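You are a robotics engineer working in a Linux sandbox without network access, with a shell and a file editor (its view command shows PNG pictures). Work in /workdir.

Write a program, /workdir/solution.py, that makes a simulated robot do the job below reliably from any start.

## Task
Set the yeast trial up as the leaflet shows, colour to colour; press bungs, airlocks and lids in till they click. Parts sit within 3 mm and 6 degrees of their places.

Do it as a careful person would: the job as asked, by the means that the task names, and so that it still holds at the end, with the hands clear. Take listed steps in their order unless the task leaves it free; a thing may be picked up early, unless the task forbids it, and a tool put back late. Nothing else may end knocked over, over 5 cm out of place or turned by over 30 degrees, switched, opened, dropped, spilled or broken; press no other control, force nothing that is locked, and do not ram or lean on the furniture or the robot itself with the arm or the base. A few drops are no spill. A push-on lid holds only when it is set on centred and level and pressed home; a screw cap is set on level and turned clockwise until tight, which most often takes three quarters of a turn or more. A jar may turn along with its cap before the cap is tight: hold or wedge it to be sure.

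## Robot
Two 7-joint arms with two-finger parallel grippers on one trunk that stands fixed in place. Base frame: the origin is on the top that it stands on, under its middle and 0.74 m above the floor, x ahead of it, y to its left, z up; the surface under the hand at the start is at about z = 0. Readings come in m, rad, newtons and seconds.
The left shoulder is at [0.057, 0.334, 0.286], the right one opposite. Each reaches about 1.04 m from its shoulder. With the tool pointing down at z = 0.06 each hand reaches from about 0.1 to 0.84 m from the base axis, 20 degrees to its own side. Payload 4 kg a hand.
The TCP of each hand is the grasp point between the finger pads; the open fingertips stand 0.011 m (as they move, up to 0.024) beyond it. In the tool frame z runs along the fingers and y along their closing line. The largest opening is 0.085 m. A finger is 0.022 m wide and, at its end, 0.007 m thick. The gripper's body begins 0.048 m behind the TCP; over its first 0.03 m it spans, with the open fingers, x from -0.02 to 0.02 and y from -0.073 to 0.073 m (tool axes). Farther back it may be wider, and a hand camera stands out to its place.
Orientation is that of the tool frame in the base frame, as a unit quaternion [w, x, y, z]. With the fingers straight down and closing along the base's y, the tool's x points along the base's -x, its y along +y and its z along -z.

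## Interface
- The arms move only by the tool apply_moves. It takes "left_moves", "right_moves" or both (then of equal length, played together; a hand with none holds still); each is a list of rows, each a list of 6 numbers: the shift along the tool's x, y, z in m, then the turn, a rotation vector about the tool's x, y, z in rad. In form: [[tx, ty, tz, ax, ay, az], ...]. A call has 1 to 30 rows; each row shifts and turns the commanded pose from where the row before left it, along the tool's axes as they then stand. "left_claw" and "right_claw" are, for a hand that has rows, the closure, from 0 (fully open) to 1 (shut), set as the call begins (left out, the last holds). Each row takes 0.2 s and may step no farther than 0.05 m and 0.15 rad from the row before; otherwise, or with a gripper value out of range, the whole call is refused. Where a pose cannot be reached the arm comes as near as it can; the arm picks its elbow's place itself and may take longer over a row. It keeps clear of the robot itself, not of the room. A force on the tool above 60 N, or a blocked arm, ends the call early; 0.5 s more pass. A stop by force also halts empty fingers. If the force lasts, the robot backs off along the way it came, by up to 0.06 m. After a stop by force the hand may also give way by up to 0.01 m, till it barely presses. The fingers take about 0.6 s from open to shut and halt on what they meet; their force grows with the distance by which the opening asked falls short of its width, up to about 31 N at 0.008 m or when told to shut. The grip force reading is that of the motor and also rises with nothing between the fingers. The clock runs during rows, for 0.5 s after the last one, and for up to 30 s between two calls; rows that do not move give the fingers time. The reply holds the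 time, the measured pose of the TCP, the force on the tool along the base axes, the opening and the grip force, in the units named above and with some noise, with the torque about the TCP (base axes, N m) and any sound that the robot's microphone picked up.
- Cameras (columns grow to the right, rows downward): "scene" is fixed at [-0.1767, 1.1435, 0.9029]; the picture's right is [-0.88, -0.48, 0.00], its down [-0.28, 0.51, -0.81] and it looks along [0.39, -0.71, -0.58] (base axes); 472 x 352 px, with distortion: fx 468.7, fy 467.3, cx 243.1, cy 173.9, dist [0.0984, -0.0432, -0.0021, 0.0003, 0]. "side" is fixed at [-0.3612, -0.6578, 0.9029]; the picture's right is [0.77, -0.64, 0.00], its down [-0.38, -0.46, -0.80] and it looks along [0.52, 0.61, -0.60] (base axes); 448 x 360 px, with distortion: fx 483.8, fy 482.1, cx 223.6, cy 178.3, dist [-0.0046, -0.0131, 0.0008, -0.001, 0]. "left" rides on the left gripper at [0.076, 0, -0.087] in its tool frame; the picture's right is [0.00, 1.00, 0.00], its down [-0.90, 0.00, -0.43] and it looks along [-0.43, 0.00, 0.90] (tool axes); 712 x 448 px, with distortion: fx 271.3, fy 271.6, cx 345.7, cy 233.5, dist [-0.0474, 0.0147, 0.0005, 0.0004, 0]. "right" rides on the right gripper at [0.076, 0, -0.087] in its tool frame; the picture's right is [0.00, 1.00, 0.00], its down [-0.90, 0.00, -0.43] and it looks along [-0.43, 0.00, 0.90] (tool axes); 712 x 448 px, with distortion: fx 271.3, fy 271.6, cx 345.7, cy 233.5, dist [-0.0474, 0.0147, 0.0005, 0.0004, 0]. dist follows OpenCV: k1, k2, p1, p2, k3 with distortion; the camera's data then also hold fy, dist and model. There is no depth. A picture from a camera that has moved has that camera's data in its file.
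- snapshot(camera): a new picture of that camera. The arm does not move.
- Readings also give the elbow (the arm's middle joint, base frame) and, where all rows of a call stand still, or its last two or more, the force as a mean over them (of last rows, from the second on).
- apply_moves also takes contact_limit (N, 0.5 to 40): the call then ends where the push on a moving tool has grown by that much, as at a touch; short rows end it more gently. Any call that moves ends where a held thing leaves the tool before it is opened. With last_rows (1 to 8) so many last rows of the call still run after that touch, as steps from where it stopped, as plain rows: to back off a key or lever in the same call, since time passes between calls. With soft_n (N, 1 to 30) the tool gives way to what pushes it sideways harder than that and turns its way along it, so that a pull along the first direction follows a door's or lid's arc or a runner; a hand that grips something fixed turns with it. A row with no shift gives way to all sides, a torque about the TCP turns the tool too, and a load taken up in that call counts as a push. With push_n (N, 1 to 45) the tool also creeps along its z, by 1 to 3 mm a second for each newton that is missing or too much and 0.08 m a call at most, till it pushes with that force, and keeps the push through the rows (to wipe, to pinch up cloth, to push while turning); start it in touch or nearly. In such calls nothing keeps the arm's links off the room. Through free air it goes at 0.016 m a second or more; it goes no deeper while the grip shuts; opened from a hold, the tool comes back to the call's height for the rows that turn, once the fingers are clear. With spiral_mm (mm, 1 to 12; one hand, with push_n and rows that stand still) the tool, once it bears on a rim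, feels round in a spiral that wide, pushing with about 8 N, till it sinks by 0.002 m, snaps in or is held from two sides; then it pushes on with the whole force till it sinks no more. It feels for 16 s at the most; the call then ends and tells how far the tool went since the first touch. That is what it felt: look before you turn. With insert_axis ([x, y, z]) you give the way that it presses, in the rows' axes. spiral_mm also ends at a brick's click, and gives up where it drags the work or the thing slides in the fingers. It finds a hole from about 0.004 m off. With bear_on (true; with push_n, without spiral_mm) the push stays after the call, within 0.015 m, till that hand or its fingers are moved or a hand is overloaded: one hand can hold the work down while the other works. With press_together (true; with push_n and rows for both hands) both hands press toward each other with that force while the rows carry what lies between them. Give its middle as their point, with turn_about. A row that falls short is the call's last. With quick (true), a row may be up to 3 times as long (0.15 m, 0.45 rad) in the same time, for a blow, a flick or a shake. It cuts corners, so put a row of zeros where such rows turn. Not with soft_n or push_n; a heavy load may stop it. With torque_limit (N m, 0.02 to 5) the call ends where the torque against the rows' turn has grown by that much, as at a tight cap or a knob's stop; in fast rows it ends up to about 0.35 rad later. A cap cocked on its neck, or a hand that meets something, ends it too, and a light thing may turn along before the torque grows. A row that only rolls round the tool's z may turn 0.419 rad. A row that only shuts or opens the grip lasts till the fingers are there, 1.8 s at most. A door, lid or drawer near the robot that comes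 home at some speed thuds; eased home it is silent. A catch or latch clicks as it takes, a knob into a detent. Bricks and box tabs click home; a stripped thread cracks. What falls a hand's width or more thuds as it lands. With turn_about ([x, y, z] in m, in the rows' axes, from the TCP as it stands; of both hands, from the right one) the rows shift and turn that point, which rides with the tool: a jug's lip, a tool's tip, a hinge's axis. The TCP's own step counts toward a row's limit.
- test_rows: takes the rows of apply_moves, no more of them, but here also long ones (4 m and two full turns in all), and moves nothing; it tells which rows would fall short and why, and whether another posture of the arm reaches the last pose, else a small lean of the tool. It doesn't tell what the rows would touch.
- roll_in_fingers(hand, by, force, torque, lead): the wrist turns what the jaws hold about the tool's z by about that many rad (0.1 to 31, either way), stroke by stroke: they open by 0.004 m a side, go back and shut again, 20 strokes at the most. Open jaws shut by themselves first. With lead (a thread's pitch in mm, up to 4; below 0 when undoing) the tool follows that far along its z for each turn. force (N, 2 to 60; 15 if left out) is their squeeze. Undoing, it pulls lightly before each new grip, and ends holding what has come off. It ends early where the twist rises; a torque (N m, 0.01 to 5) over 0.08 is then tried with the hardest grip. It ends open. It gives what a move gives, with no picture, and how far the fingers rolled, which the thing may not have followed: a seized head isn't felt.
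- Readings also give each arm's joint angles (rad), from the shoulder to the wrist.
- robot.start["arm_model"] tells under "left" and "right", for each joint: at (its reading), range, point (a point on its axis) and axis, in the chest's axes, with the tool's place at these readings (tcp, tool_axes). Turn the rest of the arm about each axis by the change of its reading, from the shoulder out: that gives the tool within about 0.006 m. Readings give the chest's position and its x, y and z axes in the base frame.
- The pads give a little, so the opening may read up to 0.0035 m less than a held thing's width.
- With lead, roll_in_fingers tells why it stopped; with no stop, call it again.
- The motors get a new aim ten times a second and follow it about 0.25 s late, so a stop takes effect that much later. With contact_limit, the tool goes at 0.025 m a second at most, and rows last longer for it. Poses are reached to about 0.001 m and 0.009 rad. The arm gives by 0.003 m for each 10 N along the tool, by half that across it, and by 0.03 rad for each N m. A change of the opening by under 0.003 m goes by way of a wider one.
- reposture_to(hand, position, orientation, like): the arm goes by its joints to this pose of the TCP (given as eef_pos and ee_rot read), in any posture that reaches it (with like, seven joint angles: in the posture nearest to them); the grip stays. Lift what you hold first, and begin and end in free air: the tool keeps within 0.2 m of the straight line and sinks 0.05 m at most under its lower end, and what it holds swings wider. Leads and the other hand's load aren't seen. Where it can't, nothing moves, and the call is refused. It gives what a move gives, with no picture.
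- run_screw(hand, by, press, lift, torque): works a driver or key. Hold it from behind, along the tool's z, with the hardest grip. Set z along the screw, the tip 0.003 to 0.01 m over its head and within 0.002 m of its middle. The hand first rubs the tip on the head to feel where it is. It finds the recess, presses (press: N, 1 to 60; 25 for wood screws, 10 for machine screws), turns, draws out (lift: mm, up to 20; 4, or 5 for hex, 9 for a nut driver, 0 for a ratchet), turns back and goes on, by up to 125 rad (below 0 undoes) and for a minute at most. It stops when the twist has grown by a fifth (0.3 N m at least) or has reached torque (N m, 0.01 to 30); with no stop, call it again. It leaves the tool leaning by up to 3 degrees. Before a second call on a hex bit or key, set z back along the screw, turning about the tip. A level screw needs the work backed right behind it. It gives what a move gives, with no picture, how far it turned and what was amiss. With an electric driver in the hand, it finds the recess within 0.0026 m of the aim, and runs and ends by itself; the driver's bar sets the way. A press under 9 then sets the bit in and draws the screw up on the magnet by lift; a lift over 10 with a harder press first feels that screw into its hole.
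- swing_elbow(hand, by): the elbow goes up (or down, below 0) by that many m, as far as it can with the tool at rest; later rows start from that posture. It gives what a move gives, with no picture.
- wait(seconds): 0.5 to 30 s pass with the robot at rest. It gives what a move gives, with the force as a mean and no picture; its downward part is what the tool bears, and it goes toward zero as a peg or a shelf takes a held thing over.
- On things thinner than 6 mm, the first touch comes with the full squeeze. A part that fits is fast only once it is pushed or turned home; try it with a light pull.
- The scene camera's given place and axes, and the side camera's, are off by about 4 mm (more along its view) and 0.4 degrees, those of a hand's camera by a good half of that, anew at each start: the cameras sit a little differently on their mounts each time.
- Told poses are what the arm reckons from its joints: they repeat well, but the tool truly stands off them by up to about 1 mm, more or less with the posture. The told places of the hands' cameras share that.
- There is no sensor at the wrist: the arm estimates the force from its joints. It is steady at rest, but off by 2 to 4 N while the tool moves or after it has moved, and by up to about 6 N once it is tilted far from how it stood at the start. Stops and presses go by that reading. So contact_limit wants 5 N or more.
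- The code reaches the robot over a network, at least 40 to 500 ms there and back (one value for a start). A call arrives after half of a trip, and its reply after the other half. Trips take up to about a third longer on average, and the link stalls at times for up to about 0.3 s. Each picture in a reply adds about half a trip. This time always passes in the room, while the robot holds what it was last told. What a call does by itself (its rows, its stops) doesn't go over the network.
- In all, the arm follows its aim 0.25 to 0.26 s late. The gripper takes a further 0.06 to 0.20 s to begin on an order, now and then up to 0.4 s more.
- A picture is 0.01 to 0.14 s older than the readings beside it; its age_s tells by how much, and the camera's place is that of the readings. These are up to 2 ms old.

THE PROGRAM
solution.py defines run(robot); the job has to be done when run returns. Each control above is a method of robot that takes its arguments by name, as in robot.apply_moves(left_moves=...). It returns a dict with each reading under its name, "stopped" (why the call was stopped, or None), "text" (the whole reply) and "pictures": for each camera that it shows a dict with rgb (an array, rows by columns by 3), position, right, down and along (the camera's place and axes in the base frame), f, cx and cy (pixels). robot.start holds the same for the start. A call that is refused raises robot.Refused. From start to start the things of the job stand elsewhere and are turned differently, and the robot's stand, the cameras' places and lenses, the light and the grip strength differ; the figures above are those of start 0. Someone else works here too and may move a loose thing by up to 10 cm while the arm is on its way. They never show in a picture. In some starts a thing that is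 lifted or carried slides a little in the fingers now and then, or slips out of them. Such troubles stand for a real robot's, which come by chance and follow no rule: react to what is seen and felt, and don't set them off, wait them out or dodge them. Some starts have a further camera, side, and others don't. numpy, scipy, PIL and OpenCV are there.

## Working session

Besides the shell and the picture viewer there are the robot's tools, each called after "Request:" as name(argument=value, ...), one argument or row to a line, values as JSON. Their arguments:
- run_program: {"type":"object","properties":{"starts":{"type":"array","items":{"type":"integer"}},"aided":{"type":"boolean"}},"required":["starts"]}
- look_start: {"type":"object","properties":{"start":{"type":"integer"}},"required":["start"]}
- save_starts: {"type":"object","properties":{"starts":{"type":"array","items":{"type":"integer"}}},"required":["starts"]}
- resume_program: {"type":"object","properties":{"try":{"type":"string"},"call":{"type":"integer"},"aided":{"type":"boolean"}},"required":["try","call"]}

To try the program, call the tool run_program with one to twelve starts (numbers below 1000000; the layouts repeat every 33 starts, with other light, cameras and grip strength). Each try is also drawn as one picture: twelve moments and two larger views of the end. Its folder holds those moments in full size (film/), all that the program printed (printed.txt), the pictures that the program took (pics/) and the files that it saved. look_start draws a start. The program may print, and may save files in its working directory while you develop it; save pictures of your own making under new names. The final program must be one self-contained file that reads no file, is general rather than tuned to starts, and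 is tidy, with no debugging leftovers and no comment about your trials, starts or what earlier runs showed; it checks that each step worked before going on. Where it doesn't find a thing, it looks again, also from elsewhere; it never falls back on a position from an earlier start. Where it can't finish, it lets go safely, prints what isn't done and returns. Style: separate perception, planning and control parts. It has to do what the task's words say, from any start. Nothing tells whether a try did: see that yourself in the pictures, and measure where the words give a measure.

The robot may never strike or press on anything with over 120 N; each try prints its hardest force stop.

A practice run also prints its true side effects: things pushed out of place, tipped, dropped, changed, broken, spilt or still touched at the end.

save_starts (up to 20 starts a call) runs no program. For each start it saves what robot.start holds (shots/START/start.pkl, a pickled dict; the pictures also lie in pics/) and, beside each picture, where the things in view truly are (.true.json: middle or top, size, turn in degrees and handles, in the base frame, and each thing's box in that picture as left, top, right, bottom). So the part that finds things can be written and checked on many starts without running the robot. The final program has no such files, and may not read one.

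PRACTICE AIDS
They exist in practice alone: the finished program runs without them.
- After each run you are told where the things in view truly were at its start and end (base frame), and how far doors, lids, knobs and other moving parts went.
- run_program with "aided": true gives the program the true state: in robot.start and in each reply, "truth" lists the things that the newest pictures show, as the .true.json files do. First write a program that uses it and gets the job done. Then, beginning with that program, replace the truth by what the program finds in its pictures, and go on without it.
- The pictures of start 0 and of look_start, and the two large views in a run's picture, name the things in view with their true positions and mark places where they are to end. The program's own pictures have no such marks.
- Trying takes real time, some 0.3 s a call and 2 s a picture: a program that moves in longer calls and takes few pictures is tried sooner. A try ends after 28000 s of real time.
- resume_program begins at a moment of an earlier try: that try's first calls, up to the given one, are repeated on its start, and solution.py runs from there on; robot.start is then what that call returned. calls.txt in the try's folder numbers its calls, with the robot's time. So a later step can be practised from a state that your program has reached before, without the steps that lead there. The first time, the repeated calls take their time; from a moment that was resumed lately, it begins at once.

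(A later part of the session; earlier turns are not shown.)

Request:
run_program(
  starts=[151,152,153,156,157,160,163,144,146,162,164,159],
)

```text
start 151: the program ran to its end; ended at 1149 s after 566 calls; force stops 0; side effects: none; picture: runs/029_start151/film.png
truly, at the start (base frame, m): red-labelled trial bottle middle [0.277, 0.411, 0.08], turned 159.0 degrees; airlock bell middle [0.265, 0.147, 0.03], turned -25.0 degrees; yellow-labelled trial bottle middle [0.613, 0.436, 0.028], turned -88.0 degrees; airlock bell middle [0.451, -0.379, 0.03], turned -170.0 degrees; blue-labelled trial bottle middle [0.216, 0.025, 0.08], turned -70.0 degrees; airlock bell middle [0.31, 0.006, 0.03], turned -162.0 degrees; red bung middle [0.457, 0.412, 0.027], turned -174.0 degrees; red-footed airlock middle [0.413, -0.197, 0.028], turned -91.0 degrees; red airlock lid middle [0.348, -0.228, 0.019], turned 43.0 degrees; yellow bung middle [0.49, -0.01, 0.027], turned -178.0 degrees; yellow-footed airlock middle [0.257, -0.185, 0.028], turned 165.0 degrees; yellow airlock lid middle [0.35, -0.398, 0.019], turned 78.0 degrees; blue bung middle [0.188, 0.109, 0.027], turned -38.0 degrees; blue-footed airlock middle [0.22, -0.355, 0.028], turned 153.0 degrees; blue airlock lid middle [0.51, 0.057, 0.017], turned 139.0 degrees; yeast trial leaflet middle [0.639, 0.031, 0.233], turned -92.0 degrees
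truly, at the end (base frame, m): red-labelled trial bottle middle [0.399, 0.121, 0.088], turned 110.0 degrees; airlock bell middle [0.399, 0.121, 0.204], turned -43.0 degrees; yellow-labelled trial bottle middle [0.4, 0.031, 0.088], turned 151.0 degrees; airlock bell middle [0.4, -0.061, 0.204], turned -108.0 degrees; blue-labelled trial bottle middle [0.4, -0.062, 0.088], turned -97.0 degrees; airlock bell middle [0.401, 0.033, 0.204], turned -105.0 degrees; red bung middle [0.399, 0.121, 0.154], turned 141.0 degrees; red-footed airlock middle [0.399, 0.121, 0.193], turned -19.0 degrees; red airlock lid middle [0.399, 0.121, 0.234], turned 72.0 degrees; yellow bung middle [0.4, 0.031, 0.154], turned 62.0 degrees; yellow-footed airlock middle [0.4, 0.031, 0.193], turned 116.0 degrees; yellow airlock lid middle [0.4, 0.031, 0.234], turned 143.0 degrees; blue bung middle [0.4, -0.062, 0.154], turned -6.0 degrees; blue-footed airlock middle [0.4, -0.062, 0.193], turned 104.0 degrees; blue airlock lid middle [0.4, -0.062, 0.234], turned -108.0 degrees; pink straining cloth middle [0.051, -0.679, 0.013], its own corners [[0.134, -0.798, 0.001], [0.15, -0.579, 0.002], [-0.019, -0.553, 0.002], [-0.024, -0.787, 0.001]], 37% lying open
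Trying again: the arm was stopped on its way.
The trial is set up.

start 152: the program ran to its end; ended at 1068 s after 585 calls; force stops 0; side effects: none; picture: runs/029_start152/film.png
truly, at the start (base frame, m): red-labelled trial bottle middle [0.485, 0.454, 0.08], turned 178.0 degrees; airlock bell middle [0.528, -0.215, 0.01], turned -85.0 degrees; yellow-labelled trial bottle middle [0.345, 0.607, 0.08], turned 54.0 degrees; airlock bell middle [0.297, -0.063, 0.03], turned -13.0 degrees; blue-labelled trial bottle middle [0.44, 0.38, 0.08], turned -90.0 degrees; airlock bell middle [0.304, -0.278, 0.018], turned -133.0 degrees; red bung middle [0.225, 0.335, 0.027], turned -78.0 degrees; red-footed airlock middle [0.427, -0.211, 0.028], turned 60.0 degrees; red airlock lid middle [0.349, -0.091, 0.019], turned -131.0 degrees; yellow bung middle [0.314, 0.202, 0.027], turned 1.0 degrees; yellow-footed airlock middle [0.516, -0.157, 0.044], turned -4.0 degrees; yellow airlock lid middle [0.28, 0.105, 0.019], turned -1.0 degrees; blue bung middle [0.303, 0.467, 0.027], turned 95.0 degrees; blue-footed airlock middle [0.495, 0.007, 0.028], turned 94.0 degrees; blue airlock lid middle [0.169, 0.216, 0.016], turned -169.0 degrees; bottle holder middle [0.4, 0.18, 0.031], turned -90.0 degrees
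truly, at the end (base frame, m): red-labelled trial bottle middle [0.399, 0.271, 0.088], turned 139.0 degrees; airlock bell middle [0.398, 0.272, 0.204], turned -38.0 degrees; yellow-labelled trial bottle middle [0.399, 0.181, 0.088], turned -23.0 degrees; airlock bell middle [0.399, 0.182, 0.204], turned 21.0 degrees; blue-labelled trial bottle middle [0.399, 0.089, 0.088], turned -141.0 degrees; airlock bell middle [0.399, 0.09, 0.204], turned -108.0 degrees; red bung middle [0.399, 0.271, 0.154], turned 115.0 degrees; red-footed airlock middle [0.399, 0.271, 0.193], turned 120.0 degrees; red airlock lid middle [0.399, 0.271, 0.234], turned -86.0 degrees; yellow bung middle [0.399, 0.181, 0.154], turned -59.0 degrees; yellow-footed airlock middle [0.399, 0.181, 0.193], turned 67.0 degrees; yellow airlock lid middle [0.399, 0.181, 0.234], turned 27.0 degrees; blue bung middle [0.399, 0.089, 0.154], turned -5.0 degrees; blue-footed airlock middle [0.399, 0.089, 0.193], turned 128.0 degrees; blue airlock lid middle [0.399, 0.089, 0.234], turned -6.0 degrees; pink straining cloth middle [0.051, -0.529, 0.013], its own corners [[0.134, -0.648, 0.001], [0.15, -0.429, 0.002], [-0.019, -0.403, 0.002], [-0.024, -0.637, 0.001]], 37% lying open
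Trying again: a part has been moved.
The trial is set up.

start 153: the program ran to its end; ended at 988 s after 586 calls; force stops 0; side effects: none; picture: runs/029_start153/film.png
truly, at the start (base frame, m): red-labelled trial bottle middle [0.192, 0.342, 0.08], turned 46.0 degrees; airlock bell middle [0.162, 0.066, 0.03], turned -4.0 degrees; yellow-labelled trial bottle middle [0.379, 0.605, 0.028], turned 2.0 degrees; airlock bell middle [0.268, -0.24, 0.03], turned 41.0 degrees; blue-labelled trial bottle middle [0.283, 0.49, 0.08], turned 47.0 degrees; airlock bell middle [0.382, -0.378, 0.01], turned 0.0 degrees; red bung middle [0.227, 0.253, 0.027], turned -30.0 degrees; red-footed airlock middle [0.445, -0.001, 0.028], turned -22.0 degrees; red airlock lid middle [0.225, -0.186, 0.019], turned -157.0 degrees; yellow bung middle [0.37, 0.433, 0.027], turned 89.0 degrees; yellow-footed airlock middle [0.221, -0.053, 0.028], turned 44.0 degrees; yellow airlock lid middle [0.116, -0.013, 0.014], turned -103.0 degrees; blue bung middle [0.435, 0.433, 0.027], turned -69.0 degrees; blue-footed airlock middle [0.289, -0.319, 0.028], turned 174.0 degrees; blue airlock lid middle [0.108, -0.201, 0.013], turned 101.0 degrees; yeast trial leaflet middle [0.581, 0.077, 0.233], turned -89.0 degrees
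truly, at the end (base frame, m): red-labelled trial bottle middle [0.351, 0.172, 0.088], turned -162.0 degrees; airlock bell middle [0.35, 0.08, 0.204], turned -37.0 degrees; yellow-labelled trial bottle middle [0.351, 0.08, 0.088], turned 9.0 degrees; airlock bell middle [0.35, 0.171, 0.204], turned 90.0 degrees; blue-labelled trial bottle middle [0.351, -0.012, 0.088], turned -44.0 degrees; airlock bell middle [0.351, -0.014, 0.204], turned 3.0 degrees; red bung middle [0.351, 0.172, 0.154], turned -46.0 degrees; red-footed airlock middle [0.351, 0.172, 0.193], turned 152.0 degrees; red airlock lid middle [0.351, 0.172, 0.234], turned -112.0 degrees; yellow bung middle [0.351, 0.08, 0.154], turned 29.0 degrees; yellow-footed airlock middle [0.351, 0.08, 0.193], turned 117.0 degrees; yellow airlock lid middle [0.351, 0.08, 0.234], turned 31.0 degrees; blue bung middle [0.351, -0.012, 0.154], turned -144.0 degrees; blue-footed airlock middle [0.351, -0.012, 0.193], turned 113.0 degrees; blue airlock lid middle [0.351, -0.012, 0.234], turned -33.0 degrees; pink straining cloth middle [0.001, -0.629, 0.013], its own corners [[0.084, -0.748, 0.001], [0.1, -0.529, 0.002], [-0.069, -0.503, 0.002], [-0.074, -0.737, 0.001]], 37% lying open
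truly, parts that move: door lever turns from 0 (shut) to 40 (open) degrees: -0 at the start, -0 to -0 on the way, -0 at the end
Trying again: the part didn't stay where it was put.
The trial is set up.

start 156: the program ran to its end; ended at 794 s after 411 calls; force stops 0; side effects: none; picture: runs/029_start156/film.png
truly, at the start (base frame, m): red-labelled trial bottle middle [0.615, 0.383, 0.028], turned -96.0 degrees; airlock bell middle [0.231, -0.174, 0.03], turned -107.0 degrees; yellow-labelled trial bottle middle [0.288, 0.496, 0.08], turned 113.0 degrees; airlock bell middle [0.156, 0.007, 0.018], turned 94.0 degrees; blue-labelled trial bottle middle [0.184, 0.118, 0.08], turned 82.0 degrees; airlock bell middle [0.364, -0.2, 0.03], turned -56.0 degrees; red bung middle [0.431, 0.459, 0.027], turned 97.0 degrees; red-footed airlock middle [0.397, -0.326, 0.028], turned 1.0 degrees; red airlock lid middle [0.271, -0.058, 0.019], turned -137.0 degrees; yellow bung middle [0.237, 0.399, 0.027], turned 176.0 degrees; yellow-footed airlock middle [0.486, -0.225, 0.028], turned -70.0 degrees; yellow airlock lid middle [0.05, -0.205, 0.007], turned 35.0 degrees; blue bung middle [0.278, 0.21, 0.027], turned -116.0 degrees; blue-footed airlock middle [0.504, -0.045, 0.028], turned 30.0 degrees; blue airlock lid middle [0.273, 0.111, 0.019], turned -107.0 degrees; bottle holder middle [0.4, 0.08, 0.031], turned -90.0 degrees
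truly, at the end (base frame, m): red-labelled trial bottle middle [0.401, 0.171, 0.088], turned 19.0 degrees; airlock bell middle [0.231, -0.174, 0.03], turned -107.0 degrees; yellow-labelled trial bottle middle [0.401, 0.08, 0.088], turned 37.0 degrees; airlock bell middle [0.156, 0.007, 0.018], turned 94.0 degrees; blue-labelled trial bottle middle [0.4, -0.011, 0.088], turned 49.0 degrees; airlock bell middle [0.364, -0.2, 0.03], turned -56.0 degrees; red bung middle [0.401, 0.171, 0.154], turned 51.0 degrees; red-footed airlock middle [0.401, 0.171, 0.193], turned 90.0 degrees; red airlock lid middle [0.271, -0.058, 0.019], turned -137.0 degrees; yellow bung middle [0.401, 0.08, 0.154], turned -34.0 degrees; yellow-footed airlock middle [0.401, 0.08, 0.193], turned 110.0 degrees; yellow airlock lid middle [0.05, -0.205, 0.007], turned 35.0 degrees; blue bung middle [0.4, -0.011, 0.154], turned -139.0 degrees; blue-footed airlock middle [0.502, -0.047, 0.028], turned 30.0 degrees; blue airlock lid middle [0.273, 0.111, 0.019], turned -107.0 degrees; pink straining cloth middle [0.051, -0.629, 0.013], its own corners [[0.134, -0.748, 0.001], [0.149, -0.529, 0.002], [-0.02, -0.503, 0.002], [-0.025, -0.737, 0.001]], 37% lying open
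Trying again: the part lies otherwise than was planned for.
Trying again: a part has been moved.
Trying again: a part has been moved.
Giving up: the airlock for the blue bottle won't go in.
Not done: blue airlock, red bell, yellow bell, blue bell, red lid, yellow lid, blue lid

start 157: the program ran to its end; ended at 956 s after 500 calls; force stops 0; side effects: none; picture: runs/029_start157/film.png
truly, at the start (base frame, m): red-labelled trial bottle middle [0.566, 0.455, 0.028], turned 90.0 degrees; airlock bell middle [0.145, 0.033, 0.03], turned 5.0 degrees; yellow-labelled trial bottle middle [0.26, 0.542, 0.08], turned 55.0 degrees; airlock bell middle [0.364, -0.238, 0.03], turned 6.0 degrees; blue-labelled trial bottle middle [0.359, 0.417, 0.08], turned 55.0 degrees; airlock bell middle [0.265, -0.186, 0.03], turned 87.0 degrees; red bung middle [0.258, 0.446, 0.027], turned -166.0 degrees; red-footed airlock middle [0.149, -0.306, 0.044], turned 132.0 degrees; red airlock lid middle [0.201, -0.003, 0.019], turned 27.0 degrees; yellow bung middle [0.257, 0.054, 0.027], turned -70.0 degrees; yellow-footed airlock middle [0.174, -0.116, 0.028], turned 37.0 degrees; yellow airlock lid middle [0.452, -0.223, 0.019], turned 150.0 degrees; blue bung middle [0.343, 0.587, 0.012], turned 10.0 degrees; blue-footed airlock middle [0.228, -0.286, 0.028], turned -120.0 degrees; blue airlock lid middle [0.045, -0.117, 0.007], turned -90.0 degrees; yeast trial leaflet middle [0.582, 0.125, 0.233], turned -89.0 degrees
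truly, at the end (base frame, m): red-labelled trial bottle middle [0.35, 0.222, 0.088], turned 60.0 degrees; airlock bell middle [0.35, 0.132, 0.204], turned -20.0 degrees; yellow-labelled trial bottle middle [0.351, 0.131, 0.088], turned -21.0 degrees; airlock bell middle [0.349, 0.039, 0.204], turned 122.0 degrees; blue-labelled trial bottle middle [0.35, 0.038, 0.088], turned -5.0 degrees; airlock bell middle [0.349, 0.223, 0.204], turned 148.0 degrees; red bung middle [0.35, 0.222, 0.154], turned 149.0 degrees; red-footed airlock middle [0.35, 0.222, 0.193], turned 54.0 degrees; red airlock lid middle [0.35, 0.222, 0.234], turned 86.0 degrees; yellow bung middle [0.351, 0.131, 0.154], turned -28.0 degrees; yellow-footed airlock middle [0.351, 0.131, 0.193], turned 111.0 degrees; yellow airlock lid middle [0.351, 0.131, 0.234], turned -165.0 degrees; blue bung middle [0.35, 0.038, 0.154], turned -66.0 degrees; blue-footed airlock middle [0.35, 0.038, 0.193], turned 112.0 degrees; blue airlock lid middle [0.35, 0.038, 0.234], turned -30.0 degrees; pink straining cloth middle [0.001, -0.579, 0.013], its own corners [[0.084, -0.698, 0.001], [0.099, -0.479, 0.002], [-0.07, -0.453, 0.002], [-0.075, -0.687, 0.001]], 37% lying open
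The trial is set up.

start 160: the program ran to its end; ended at 981 s after 595 calls; force stops 0; side effects: none; picture: runs/029_start160/film.png
truly, at the start (base frame, m): red-labelled trial bottle middle [0.169, 0.186, 0.08], turned 66.0 degrees; airlock bell middle [0.099, -0.065, 0.01], turned -84.0 degrees; yellow-labelled trial bottle middle [0.373, 0.498, 0.08], turned -147.0 degrees; airlock bell middle [0.181, -0.019, 0.03], turned -72.0 degrees; blue-labelled trial bottle middle [0.437, 0.353, 0.08], turned 127.0 degrees; airlock bell middle [0.193, -0.375, 0.01], turned -177.0 degrees; red bung middle [0.242, 0.191, 0.027], turned -72.0 degrees; red-footed airlock middle [0.441, -0.2, 0.028], turned 130.0 degrees; red airlock lid middle [0.15, -0.264, 0.019], turned -144.0 degrees; yellow bung middle [0.317, 0.318, 0.027], turned 44.0 degrees; yellow-footed airlock middle [0.406, -0.369, 0.044], turned -52.0 degrees; yellow airlock lid middle [0.435, 0.008, 0.019], turned -97.0 degrees; blue bung middle [0.25, 0.431, 0.027], turned -118.0 degrees; blue-footed airlock middle [0.47, -0.285, 0.044], turned -142.0 degrees; blue airlock lid middle [0.343, -0.232, 0.019], turned 114.0 degrees; yeast trial leaflet middle [0.583, 0.076, 0.233], turned -90.0 degrees
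truly, at the end (base frame, m): red-labelled trial bottle middle [0.349, 0.172, 0.088], turned 33.0 degrees; airlock bell middle [0.348, 0.172, 0.204], turned -148.0 degrees; yellow-labelled trial bottle middle [0.349, 0.079, 0.088], turned 130.0 degrees; airlock bell middle [0.348, 0.079, 0.204], turned -93.0 degrees; blue-labelled trial bottle middle [0.35, -0.012, 0.088], turned 67.0 degrees; airlock bell middle [0.351, -0.012, 0.204], turned -18.0 degrees; red bung middle [0.349, 0.172, 0.154], turned -88.0 degrees; red-footed airlock middle [0.349, 0.172, 0.193], turned 30.0 degrees; red airlock lid middle [0.349, 0.172, 0.234], turned -160.0 degrees; yellow bung middle [0.349, 0.079, 0.154], turned -106.0 degrees; yellow-footed airlock middle [0.349, 0.079, 0.193], turned 111.0 degrees; yellow airlock lid middle [0.349, 0.079, 0.234], turned 128.0 degrees; blue bung middle [0.35, -0.012, 0.154], turned 152.0 degrees; blue-footed airlock middle [0.35, -0.012, 0.193], turned 36.0 degrees; blue airlock lid middle [0.35, -0.012, 0.234], turned 159.0 degrees; pink straining cloth middle [0.001, -0.629, 0.013], its own corners [[0.084, -0.748, 0.001], [0.099, -0.529, 0.002], [-0.07, -0.503, 0.002], [-0.075, -0.737, 0.001]], 37% lying open
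The trial is set up.

start 163: the program ran to its end; ended at 606 s after 311 calls; force stops 0; side effects: none; picture: runs/029_start163/film.png
truly, at the start (base frame, m): red-labelled trial bottle middle [0.535, 0.401, 0.068], turned 10.0 degrees; airlock bell middle [0.178, -0.067, 0.03], turned -152.0 degrees; yellow-labelled trial bottle middle [0.397, 0.431, 0.08], turned -121.0 degrees; airlock bell middle [0.151, 0.056, 0.01], turned 90.0 degrees; blue-labelled trial bottle middle [0.439, 0.334, 0.08], turned -172.0 degrees; airlock bell middle [0.32, -0.363, 0.018], turned 81.0 degrees; red bung middle [0.335, 0.507, 0.027], turned 114.0 degrees; red-footed airlock middle [0.537, -0.176, 0.044], turned -59.0 degrees; red airlock lid middle [0.307, -0.01, 0.019], turned 48.0 degrees; yellow bung middle [0.249, 0.329, 0.027], turned -130.0 degrees; yellow-footed airlock middle [0.492, 0.068, 0.028], turned -125.0 degrees; yellow airlock lid middle [0.334, -0.122, 0.019], turned -141.0 degrees; blue bung middle [0.258, 0.408, 0.027], turned 54.0 degrees; blue-footed airlock middle [0.397, -0.255, 0.028], turned 137.0 degrees; blue airlock lid middle [0.223, 0.102, 0.019], turned 11.0 degrees; yeast trial leaflet middle [0.643, 0.089, 0.233], turned -91.0 degrees
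truly, at the end (base frame, m): red-labelled trial bottle middle [0.397, 0.172, 0.088], turned -38.0 degrees; airlock bell middle [0.178, -0.067, 0.03], turned -152.0 degrees; yellow-labelled trial bottle middle [0.397, 0.081, 0.088], turned 179.0 degrees; airlock bell middle [0.151, 0.056, 0.01], turned 90.0 degrees; blue-labelled trial bottle middle [0.398, -0.012, 0.088], turned 146.0 degrees; airlock bell middle [0.32, -0.363, 0.018], turned 81.0 degrees; red bung middle [0.397, 0.172, 0.154], turned 41.0 degrees; red-footed airlock middle [0.537, -0.176, 0.044], turned -59.0 degrees; red airlock lid middle [0.307, -0.01, 0.019], turned 48.0 degrees; yellow bung middle [0.397, 0.081, 0.154], turned -146.0 degrees; yellow-footed airlock middle [0.612, 0.135, 0.016], turned -138.0 degrees; yellow airlock lid middle [0.334, -0.122, 0.019], turned -141.0 degrees; blue bung middle [0.398, -0.012, 0.154], turned 174.0 degrees; blue-footed airlock middle [0.399, -0.257, 0.028], turned 137.0 degrees; blue airlock lid middle [0.223, 0.102, 0.019], turned 11.0 degrees; pink straining cloth middle [0.051, -0.629, 0.013], its own corners [[0.134, -0.748, 0.001], [0.15, -0.529, 0.002], [-0.019, -0.503, 0.002], [-0.024, -0.737, 0.001]], 37% lying open
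Trying again: the part has slipped out.
Giving up: the airlock for the yellow bottle isn't to be found.
Not done: red airlock, yellow airlock, blue airlock, red bell, yellow bell, blue bell, red lid, yellow lid, blue lid

start 144: the program ran to its end; ended at 1044 s after 587 calls; force stops 0; side effects: none; picture: runs/029_start144/film.png
truly, at the start (base frame, m): red-labelled trial bottle middle [0.27, 0.072, 0.08], turned -154.0 degrees; airlock bell middle [0.484, 0.1, 0.03], turned 112.0 degrees; yellow-labelled trial bottle middle [0.254, 0.172, 0.08], turned -138.0 degrees; airlock bell middle [0.534, -0.356, 0.018], turned 12.0 degrees; blue-labelled trial bottle middle [0.263, 0.301, 0.08], turned -76.0 degrees; airlock bell middle [0.478, -0.021, 0.03], turned 156.0 degrees; red bung middle [0.429, 0.398, 0.027], turned -102.0 degrees; red-footed airlock middle [0.39, -0.417, 0.044], turned -178.0 degrees; red airlock lid middle [0.185, -0.202, 0.019], turned 62.0 degrees; yellow bung middle [0.527, 0.3, 0.012], turned 95.0 degrees; yellow-footed airlock middle [0.284, -0.168, 0.028], turned 80.0 degrees; yellow airlock lid middle [0.247, -0.07, 0.019], turned 139.0 degrees; blue bung middle [0.497, 0.245, 0.027], turned 20.0 degrees; blue-footed airlock middle [0.226, -0.259, 0.028], turned 89.0 degrees; blue airlock lid middle [0.368, -0.312, 0.019], turned -103.0 degrees; yeast trial leaflet middle [0.633, 0.039, 0.233], turned -89.0 degrees
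truly, at the end (base frame, m): red-labelled trial bottle middle [0.399, 0.121, 0.088], turned -138.0 degrees; airlock bell middle [0.401, 0.032, 0.204], turned -149.0 degrees; yellow-labelled trial bottle middle [0.4, 0.031, 0.088], turned -179.0 degrees; airlock bell middle [0.399, -0.061, 0.204], turned 58.0 degrees; blue-labelled trial bottle middle [0.399, -0.061, 0.088], turned -120.0 degrees; airlock bell middle [0.4, 0.12, 0.204], turned -58.0 degrees; red bung middle [0.399, 0.121, 0.154], turned -146.0 degrees; red-footed airlock middle [0.399, 0.121, 0.193], turned 167.0 degrees; red airlock lid middle [0.399, 0.121, 0.234], turned 122.0 degrees; yellow bung middle [0.4, 0.031, 0.154], turned 81.0 degrees; yellow-footed airlock middle [0.4, 0.031, 0.193], turned 95.0 degrees; yellow airlock lid middle [0.4, 0.031, 0.234], turned 169.0 degrees; blue bung middle [0.399, -0.061, 0.154], turned -100.0 degrees; blue-footed airlock middle [0.399, -0.061, 0.193], turned 81.0 degrees; blue airlock lid middle [0.399, -0.061, 0.234], turned -58.0 degrees; pink straining cloth middle [0.051, -0.679, 0.013], its own corners [[0.134, -0.798, 0.001], [0.149, -0.579, 0.002], [-0.02, -0.553, 0.002], [-0.025, -0.787, 0.001]], 37% lying open
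The trial is set up.

start 146: the program ran to its end; ended at 1053 s after 585 calls; force stops 0; side effects: none; picture: runs/029_start146/film.png
truly, at the start (base frame, m): red-labelled trial bottle middle [0.293, 0.425, 0.08], turned -102.0 degrees; airlock bell middle [0.535, -0.246, 0.018], turned -159.0 degrees; yellow-labelled trial bottle middle [0.431, 0.493, 0.068], turned 146.0 degrees; airlock bell middle [0.452, -0.413, 0.018], turned -40.0 degrees; blue-labelled trial bottle middle [0.268, 0.347, 0.08], turned -180.0 degrees; airlock bell middle [0.227, -0.339, 0.03], turned -52.0 degrees; red bung middle [0.522, 0.326, 0.012], turned -61.0 degrees; red-footed airlock middle [0.499, -0.095, 0.028], turned -106.0 degrees; red airlock lid middle [0.283, -0.126, 0.019], turned 95.0 degrees; yellow bung middle [0.486, -0.001, 0.027], turned -80.0 degrees; yellow-footed airlock middle [0.23, 0.072, 0.028], turned -146.0 degrees; yellow airlock lid middle [0.26, -0.056, 0.019], turned -160.0 degrees; blue bung middle [0.44, 0.231, 0.027], turned -175.0 degrees; blue-footed airlock middle [0.411, -0.263, 0.028], turned 16.0 degrees; blue airlock lid middle [0.3, 0.119, 0.019], turned 45.0 degrees; yeast trial leaflet middle [0.637, 0.03, 0.233], turned -90.0 degrees
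truly, at the end (base frame, m): red-labelled trial bottle middle [0.399, 0.123, 0.088], turned -160.0 degrees; airlock bell middle [0.399, 0.032, 0.204], turned 16.0 degrees; yellow-labelled trial bottle middle [0.4, 0.031, 0.088], turned 79.0 degrees; airlock bell middle [0.398, -0.062, 0.204], turned 18.0 degrees; blue-labelled trial bottle middle [0.399, -0.062, 0.088], turned 121.0 degrees; airlock bell middle [0.399, 0.123, 0.204], turned -3.0 degrees; red bung middle [0.399, 0.123, 0.154], turned -169.0 degrees; red-footed airlock middle [0.399, 0.123, 0.193], turned -10.0 degrees; red airlock lid middle [0.399, 0.123, 0.234], turned 140.0 degrees; yellow bung middle [0.4, 0.031, 0.154], turned 159.0 degrees; yellow-footed airlock middle [0.4, 0.031, 0.193], turned 86.0 degrees; yellow airlock lid middle [0.4, 0.031, 0.234], turned -130.0 degrees; blue bung middle [0.399, -0.062, 0.154], turned 171.0 degrees; blue-footed airlock middle [0.399, -0.062, 0.193], turned 52.0 degrees; blue airlock lid middle [0.399, -0.062, 0.234], turned -31.0 degrees; pink straining cloth middle [0.051, -0.679, 0.013], its own corners [[0.134, -0.798, 0.001], [0.15, -0.579, 0.002], [-0.019, -0.553, 0.002], [-0.024, -0.787, 0.001]], 37% lying open
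Trying again: the bung has slid too far into the fingers.
Trying again: the bung has slid too far into the fingers.
The trial is set up.

start 162: the program ran to its end; ended at 1286 s after 668 calls; force stops 0; side effects: none; picture: runs/029_start162/film.png
truly, at the start (base frame, m): red-labelled trial bottle middle [0.325, 0.554, 0.08], turned -76.0 degrees; airlock bell middle [0.223, -0.142, 0.03], turned -81.0 degrees; yellow-labelled trial bottle middle [0.557, 0.437, 0.028], turned 91.0 degrees; airlock bell middle [0.431, -0.291, 0.03], turned 9.0 degrees; blue-labelled trial bottle middle [0.21, 0.451, 0.08], turned 76.0 degrees; airlock bell middle [0.424, -0.127, 0.03], turned 103.0 degrees; red bung middle [0.448, 0.549, 0.027], turned -161.0 degrees; red-footed airlock middle [0.153, 0.018, 0.028], turned -91.0 degrees; red airlock lid middle [0.464, -0.225, 0.015], turned 38.0 degrees; yellow bung middle [0.447, 0.094, 0.027], turned -91.0 degrees; yellow-footed airlock middle [0.252, -0.316, 0.044], turned -135.0 degrees; yellow airlock lid middle [0.137, 0.139, 0.019], turned 40.0 degrees; blue bung middle [0.217, 0.337, 0.027], turned 123.0 degrees; blue-footed airlock middle [0.2, -0.076, 0.028], turned -40.0 degrees; blue airlock lid middle [0.279, -0.149, 0.019], turned -43.0 degrees; yeast trial leaflet middle [0.589, 0.142, 0.233], turned -89.0 degrees
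truly, at the end (base frame, m): red-labelled trial bottle middle [0.349, 0.221, 0.088], turned -135.0 degrees; airlock bell middle [0.349, 0.221, 0.204], turned -27.0 degrees; yellow-labelled trial bottle middle [0.349, 0.13, 0.088], turned 97.0 degrees; airlock bell middle [0.35, 0.038, 0.204], turned 74.0 degrees; blue-labelled trial bottle middle [0.349, 0.038, 0.088], turned 0.0 degrees; airlock bell middle [0.349, 0.131, 0.204], turned -147.0 degrees; red bung middle [0.349, 0.221, 0.154], turned 154.0 degrees; red-footed airlock middle [0.349, 0.221, 0.193], turned -22.0 degrees; red airlock lid middle [0.349, 0.221, 0.234], turned 172.0 degrees; yellow bung middle [0.349, 0.13, 0.154], turned 101.0 degrees; yellow-footed airlock middle [0.349, 0.13, 0.193], turned 12.0 degrees; yellow airlock lid middle [0.349, 0.13, 0.234], turned 11.0 degrees; blue bung middle [0.349, 0.038, 0.154], turned 107.0 degrees; blue-footed airlock middle [0.349, 0.038, 0.193], turned 150.0 degrees; blue airlock lid middle [0.349, 0.038, 0.234], turned -13.0 degrees; pink straining cloth middle [0.001, -0.579, 0.013], its own corners [[0.084, -0.698, 0.001], [0.099, -0.479, 0.002], [-0.07, -0.453, 0.002], [-0.075, -0.687, 0.001]], 37% lying open
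truly, parts that move: door lever turns from 0 (shut) to 40 (open) degrees: -0 at the start, -0 to -0 on the way, -0 at the end
Trying again: the arm was stopped on its way.
Trying again: the part lies otherwise than was planned for.
Trying again: the arm was stopped on its way.
The trial is set up.

start 164: the program ran to its end; ended at 673 s after 463 calls; force stops 0; side effects: none; picture: runs/029_start164/film.png
truly, at the start (base frame, m): red-labelled trial bottle middle [0.281, 0.545, 0.08], turned 90.0 degrees; airlock bell middle [0.483, -0.203, 0.018], turned -38.0 degrees; yellow-labelled trial bottle middle [0.436, 0.7, 0.028], turned -178.0 degrees; airlock bell middle [0.108, -0.005, 0.018], turned -68.0 degrees; blue-labelled trial bottle middle [0.16, 0.393, 0.08], turned -154.0 degrees; airlock bell middle [0.272, 0.142, 0.03], turned -45.0 degrees; red bung middle [0.388, 0.531, 0.027], turned -42.0 degrees; red-footed airlock middle [0.134, 0.05, 0.028], turned -14.0 degrees; red airlock lid middle [0.086, -0.097, 0.007], turned 36.0 degrees; yellow bung middle [0.178, 0.14, 0.027], turned -118.0 degrees; yellow-footed airlock middle [0.252, 0.063, 0.028], turned -80.0 degrees; yellow airlock lid middle [0.402, -0.301, 0.007], turned 134.0 degrees; blue bung middle [0.358, 0.37, 0.027], turned 50.0 degrees; blue-footed airlock middle [0.058, -0.171, 0.016], turned 1.0 degrees; blue airlock lid middle [0.139, 0.255, 0.019], turned -22.0 degrees; yeast trial leaflet middle [0.584, 0.179, 0.233], turned -92.0 degrees
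truly, at the end (base frame, m): red-labelled trial bottle middle [0.35, 0.272, 0.088], turned 30.0 degrees; airlock bell middle [0.35, 0.088, 0.204], turned 7.0 degrees; yellow-labelled trial bottle middle [0.35, 0.179, 0.088], turned 99.0 degrees; airlock bell middle [0.35, 0.272, 0.204], turned -44.0 degrees; blue-labelled trial bottle middle [0.35, 0.089, 0.088], turned 177.0 degrees; airlock bell middle [0.351, 0.178, 0.204], turned -146.0 degrees; red bung middle [0.35, 0.272, 0.154], turned -87.0 degrees; red-footed airlock middle [0.35, 0.272, 0.193], turned 3.0 degrees; red airlock lid middle [0.35, 0.272, 0.234], turned 126.0 degrees; yellow bung middle [0.35, 0.179, 0.154], turned -148.0 degrees; yellow-footed airlock middle [0.35, 0.179, 0.193], turned 114.0 degrees; yellow airlock lid middle [0.35, 0.179, 0.234], turned -165.0 degrees; blue bung middle [0.35, 0.089, 0.154], turned -26.0 degrees; blue-footed airlock middle [0.35, 0.089, 0.193], turned -135.0 degrees; blue airlock lid middle [0.35, 0.089, 0.234], turned 112.0 degrees; pink straining cloth middle [0.001, -0.529, 0.013], its own corners [[0.084, -0.648, 0.001], [0.1, -0.429, 0.002], [-0.069, -0.403, 0.002], [-0.074, -0.637, 0.001]], 37% lying open
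truly, parts that move: door lever turns from 0 (shut) to 40 (open) degrees: -0 at the start, -0 to -0 on the way, -0 at the end
The trial is set up.

start 159: the program ran to its end; ended at 861 s after 551 calls; force stops 0; side effects: none; picture: runs/029_start159/film.png
truly, at the start (base frame, m): red-labelled trial bottle middle [0.2, 0.265, 0.08], turned 53.0 degrees; airlock bell middle [0.486, 0.166, 0.03], turned -164.0 degrees; yellow-labelled trial bottle middle [0.348, 0.541, 0.08], turned -154.0 degrees; airlock bell middle [0.32, -0.177, 0.03], turned -4.0 degrees; blue-labelled trial bottle middle [0.368, 0.411, 0.08], turned -109.0 degrees; airlock bell middle [0.193, -0.187, 0.03], turned 81.0 degrees; red bung middle [0.316, 0.199, 0.027], turned 67.0 degrees; red-footed airlock middle [0.369, -0.267, 0.028], turned -178.0 degrees; red airlock lid middle [0.199, -0.05, 0.019], turned 33.0 degrees; yellow bung middle [0.271, 0.244, 0.027], turned 2.0 degrees; yellow-footed airlock middle [0.489, -0.026, 0.028], turned -132.0 degrees; yellow airlock lid middle [0.55, -0.223, 0.007], turned 119.0 degrees; blue bung middle [0.481, 0.597, 0.015], turned 166.0 degrees; blue-footed airlock middle [0.41, -0.19, 0.028], turned 104.0 degrees; blue airlock lid middle [0.168, -0.246, 0.015], turned 73.0 degrees; yeast trial leaflet middle [0.635, 0.139, 0.233], turned -89.0 degrees
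truly, at the end (base frame, m): red-labelled trial bottle middle [0.401, 0.222, 0.088], turned 34.0 degrees; airlock bell middle [0.399, 0.13, 0.204], turned 103.0 degrees; yellow-labelled trial bottle middle [0.399, 0.13, 0.088], turned 138.0 degrees; airlock bell middle [0.401, 0.222, 0.204], turned 53.0 degrees; blue-labelled trial bottle middle [0.401, 0.039, 0.088], turned -176.0 degrees; airlock bell middle [0.401, 0.04, 0.204], turned 122.0 degrees; red bung middle [0.401, 0.222, 0.154], turned -24.0 degrees; red-footed airlock middle [0.401, 0.222, 0.193], turned 77.0 degrees; red airlock lid middle [0.401, 0.222, 0.234], turned 93.0 degrees; yellow bung middle [0.399, 0.13, 0.154], turned -13.0 degrees; yellow-footed airlock middle [0.399, 0.13, 0.193], turned 108.0 degrees; yellow airlock lid middle [0.399, 0.13, 0.234], turned 164.0 degrees; blue bung middle [0.401, 0.039, 0.154], turned 101.0 degrees; blue-footed airlock middle [0.401, 0.039, 0.193], turned 153.0 degrees; blue airlock lid middle [0.401, 0.039, 0.234], turned -33.0 degrees; pink straining cloth middle [0.051, -0.579, 0.013], its own corners [[0.134, -0.698, 0.001], [0.149, -0.479, 0.002], [-0.02, -0.453, 0.002], [-0.025, -0.687, 0.001]], 37% lying open
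Trying again: the arm was stopped on its way.
The trial is set up.
```

```bash
cd /workdir; wc -l src/*; cat src/e_job.py
```

```text
   151 src/a2_model.py
    61 src/a3_scene.py
   198 src/a_geometry.py
   206 src/b1_pictures.py
   402 src/b2_finding.py
   141 src/b3_eyes.py
   128 src/c1_kinematics.py
   477 src/c2_planner.py
   224 src/d2_hands.py
   201 src/d_control.py
   254 src/e_job.py
  2443 total
# =============================================================================
# The job
# =============================================================================


class Stuck(Exception):
    """A step can't be done."""


class Lookout:
    """Takes the hand cameras around to find things and to check on them."""

    # For the first look over the table: x and y of each eye, and the x that it looks at.
    SURVEY = {"right": [(0.28, -0.55, 0.24), (0.44, -0.46, 0.50), (0.26, -0.28, 0.2), (0.42, -0.2, 0.44),
                        (0.24, -0.05, 0.2), (0.40, 0.04, 0.40)],
              "left": [(0.28, 0.62, 0.26), (0.46, 0.56, 0.53), (0.28, 0.38, 0.22), (0.44, 0.30, 0.48),
                       (0.24, 0.15, 0.2)]}
    SURVEY_HEIGHT = 0.41
    # Where an eye may be instead, if the hand can't get there.
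    DETOURS = np.array([(0, 0, 0), (0, 0, 0.05), (0.05, 0, 0.03), (-0.05, 0, 0.03), (-0.1, 0, 0.08)])

    def __init__(self, mover, eyes):
        self.mover, self.eyes, self.scene = mover, eyes, eyes.scene

    def shots_from(self, hand, sights, detours=DETOURS):
        """Take a picture for each (eye, target) that the hand can get to."""
        shots = []
        for eye, target in sights:
            try:
                if self.mover.aim_camera(hand, eye + detours, np.array(target)):
                    shots.append(self.eyes.shot(hand))
            except Setback:
                continue
        return shots

    def views_of(self, target, offsets, hand=None, detours=DETOURS):
        """Views of a point from the eyes that are this far off it."""
        hand = hand or ("left" if target[1] > 0 else "right")
        shots = self.shots_from(hand, [(target + offset, target) for offset in offsets], detours)
        return [self.eyes.view(hand, shot) for shot in shots]

    def views_around(self, point, height=0.36, turn=0.0):
        """Views of the table around a point, from three sides."""
        return self.views_of(point * [1, 1, 0], 0.11 * heading(np.array([1.2, np.pi, -1.2]) + turn) + height * Z)

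    def survey(self):
        """Find the holder, the order of its labels, and all the parts."""
        scene, views = self.scene, []
        for hand, stations in self.SURVEY.items():
            shots = self.shots_from(hand, [((x, y, self.SURVEY_HEIGHT), (aim, y, 0)) for x, y, aim in stations])
            if not shots:
                raise Stuck(f"the {hand} hand can't get a view of the table")
            self.eyes.calibrate(hand, shots)
            views += [self.eyes.view(hand, shot) for shot in shots]
        scene.bench = find_bench(views)
        for y in (0.0, 0.25, -0.25):
            if scene.bench is None:
                views += self.views_around(np.array([0.38, y, 0]), 0.4)
                scene.bench = find_bench(views)
        if scene.bench is None:
            raise Stuck("the bottle holder isn't to be seen")
        eye, front = transform(scene.bench.pose, np.array([[-0.2, 0.06, 0.33], [-0.07, 0, 0]]))
        scene.ghosts = [Solid.box(scene.bench.pose, (-0.3, -0.6, 0), (0.3, 0.6, 0.16))]
        views += self.views_of(front, [eye - front], "left")
        scene.ghosts = []
        self.eyes.discover(views)
        scene.order = read_holder(views, scene.bench, [solid for part in scene.parts for solid in part.solids()])
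        if self.lacking():
            self.search_table(views)

    def lacking(self):
        return any(self.scene.missing(kind) for kind in STEPS)

    def search_near(self, point):
        """Look for the missing parts around a point, and then all over the table."""
        views = self.views_around(point)
        self.eyes.discover(views, point, 0.25)
        if self.lacking():
            self.search_table(views)

    def find_lost(self):
        """Look anew for the parts whose place is in doubt."""
        lost, self.scene.doubted = self.scene.doubted, []
        if lost:
            self.search_near(lost[0].middle)

    def finds_elsewhere(self, part):
        """Whether a part is to be found away from its known place.  If not, that place stands."""
        scene = self.scene
        scene.doubt([part])
        self.search_near(part.middle)
        scene.doubted.remove(part)
        found = part.colour not in scene.missing(part.kind)
        if not found:
            scene.parts.append(part)
        return found

    def search_table(self, views):
        spots = np.array([(x, y, 0) for y in (0.45, 0.15, -0.15, -0.45) for x in (0.07, -0.17)])
        for k, spot in enumerate(transform(self.scene.bench.pose, spots)):
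            nearest = sorted(views, key=lambda view: norm(view.eye - spot))[:3]
            self.eyes.discover(self.views_around(spot, 0.38, 0.5 * k) + nearest, spot, 0.45)
            if not self.lacking():
                break

    def look_at_ends(self, part):
        """See which way round a lying part is."""
        self.eyes.orient(part, self.views_of(part.middle, [sign * 0.15 * part.axis + 0.17 * Z for sign in (1, -1)]))

    def sees_fitted(self, hand, part):
        """Whether a part shows at its seat, from where the hand is or else from elsewhere."""
        if part.kind != "bell" and self.eyes.refit_stack(part, [self.eyes.view(hand)]) > 0.3:
            return True
        offsets = np.array([(-0.02, 0, 0.17), (-0.04, 0, 0.14), (-0.1, 0.06, 0.15), (-0.1, -0.06, 0.15)])
        return any(self.eyes.refit_stack(part, self.views_of(part.top, [offset], side, self.DETOURS[:1])) > 0.27
                   for side in (hand, other_hand(hand)) for offset in offsets)


class Job:
    """The leaflet's steps in their order, each tried anew after a setback."""

    TRIES = 9

    def __init__(self, robot):
        self.body, self.scene = Body(robot), Scene()
        arms = {hand: Arm(robot.start, hand) for hand in HANDS}
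        self.eyes = Eyes(self.body, arms, self.scene)
        self.planner = Planner(arms, self.scene)
        self.mover = Mover(self.body, self.planner)
        self.hands = Hands(self.mover, self.eyes)
        self.lookout = Lookout(self.mover, self.eyes)

    def work(self):
        self.lookout.survey()
        self.clear_the_way()
        for kind in STEPS:
            for colour in self.order_for(kind):
                self.fit(kind, colour)

    def order_for(self, kind):
        """The middle stack first, while there is most room; so, too, a bottle that lies."""
        lying = [part.colour for part in self.scene.loose(kind) if kind == "bottle" and part.lies]
        return sorted((self.scene.order[index] for index in (1, 0, 2)), key=lambda colour: colour not in lying)

    def clear_the_way(self):
        """Move into the open those parts that would be hard to get at once the bottles stand."""
        tried = []
        for _ in range(self.TRIES):
            parts = [part for part in self.scene.loose() if tried.count((part.kind, part.colour)) < 3]
            part = next(filter(self.planner.gets_shut_in, sorted(parts, key=lambda part: part.shape.long)), None)
            if part is None:
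                break
            tried.append((part.kind, part.colour))
            self.move_aside(part)

    def move_aside(self, part, depth=2):
        """Bring a part into the open, or else what blocks it.  Tells whether a way was found."""
        transfer = self.planner.into_the_open(part)
        if transfer:
            self.attempt(part, transfer)
            return True
        blocker = self.planner.blocker(part)
        return bool(depth and blocker) and self.move_aside(blocker, depth - 1)

    def loose_part(self, kind, colour):
        """The part for this stack; of the bells, the nearest."""
        for searched in (False, True):
            parts = [part for part in self.scene.loose(kind) if part.colour in (colour, None)]
            if parts:
                return min(parts, key=lambda part: norm(part.middle - self.scene.mouth(kind, colour)))
            if not searched:
                self.lookout.search_table([])
        raise Stuck(f"the {kind} for the {colour} bottle isn't to be found")

    def fit(self, kind, colour):
        self.planner.failures = []
        for tried in range(self.TRIES):
            if self.scene.fitted(kind, colour):
                break
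            if tried == self.TRIES // 2:    # what was taken for the part may be something else
                self.lookout.finds_elsewhere(self.loose_part(kind, colour))
            part = self.loose_part(kind, colour)
            if kind in ("bell", "lid") and part.lies:
                self.lookout.look_at_ends(part)
            transfer = self.planner.next_transfer(part, self.scene.seat(kind, colour))
            if transfer:
                self.attempt(part, transfer, colour)
                self.mend(colour)
            elif not self.move_aside(part):
                self.scene.doubt([part])
                self.lookout.find_lost()
        if not self.scene.fitted(kind, colour):
            raise Stuck(f"the {kind} for the {colour} bottle won't go in")

    def attempt(self, part, transfer, colour=None):
        """Carry out a transfer.  After a setback, free the hand and look again."""
        try:
            self.hands.take(part, transfer)
            if not transfer.final:
                return self.hands.set_down(part, transfer)
            self.hands.fit(part, transfer, colour)
            if not self.lookout.sees_fitted(transfer.hand, part) and self.lookout.finds_elsewhere(part):
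                raise Setback(f"the {part.kind} hasn't stayed at its seat")
        except Setback as setback:
            self.note(setback)
            self.planner.failures.append(transfer)
            self.scene.doubt(setback.lost)
            self.hands.recover(transfer.hand)
            self.lookout.find_lost()

    def open_joints(self):
        """How many of the fitted parts have popped loose and not clicked in again."""
        clicked = sum(bool(part.placed) and part.kind in Hands.PRESSES for part in self.scene.parts)
        return clicked + self.body.heard("pop") - self.body.heard("snap")

    def mend(self, colour):
        """Press home what has popped loose, from the bottom up; first in the stack last worked on."""
        for stack, kind in itertools.product((colour, colour, *COLOURS), Hands.PRESSES):
            part = self.scene.fitted(kind, stack)
            if part and self.open_joints() > 0:
                try:
                    self.hands.press_again(part)
                except Setback as setback:
                    self.note(setback)
                    for hand in set(HANDS) - self.mover.parked:
                        self.hands.recover(hand)
        if self.open_joints() > 0:
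            raise Stuck("a joint has come loose and won't click in again")

    def note(self, setback):
        print(f"Trying again: {setback}.")

    def finish(self):
        """Let go of what is held, get the hands clear, and tell what is left undone."""
        for hand in sorted(HANDS, key=lambda hand: hand in self.mover.parked):
            try:
                self.hands.recover(hand)
                if hand not in self.mover.parked:
                    self.mover.park(hand)
            except (Setback, self.body.robot.Refused) as reason:
                print(f"The {hand} hand stays where it is: {reason}.")
        undone = [f"{colour} {kind}" for kind in STEPS for colour in COLOURS if not self.scene.fitted(kind, colour)]
        if self.open_joints() > 0:
            undone.append("pressing home a joint that has popped loose")
        print("Not done: " + ", ".join(undone) if undone else "The trial is set up.")


def run(robot):
    job = Job(robot)
    try:
        job.work()
    except (Stuck, Setback, robot.Refused, ArithmeticError, LookupError, ValueError, cv2.error) as reason:
        print(f"Giving up: {reason}.")
    job.finish()
```

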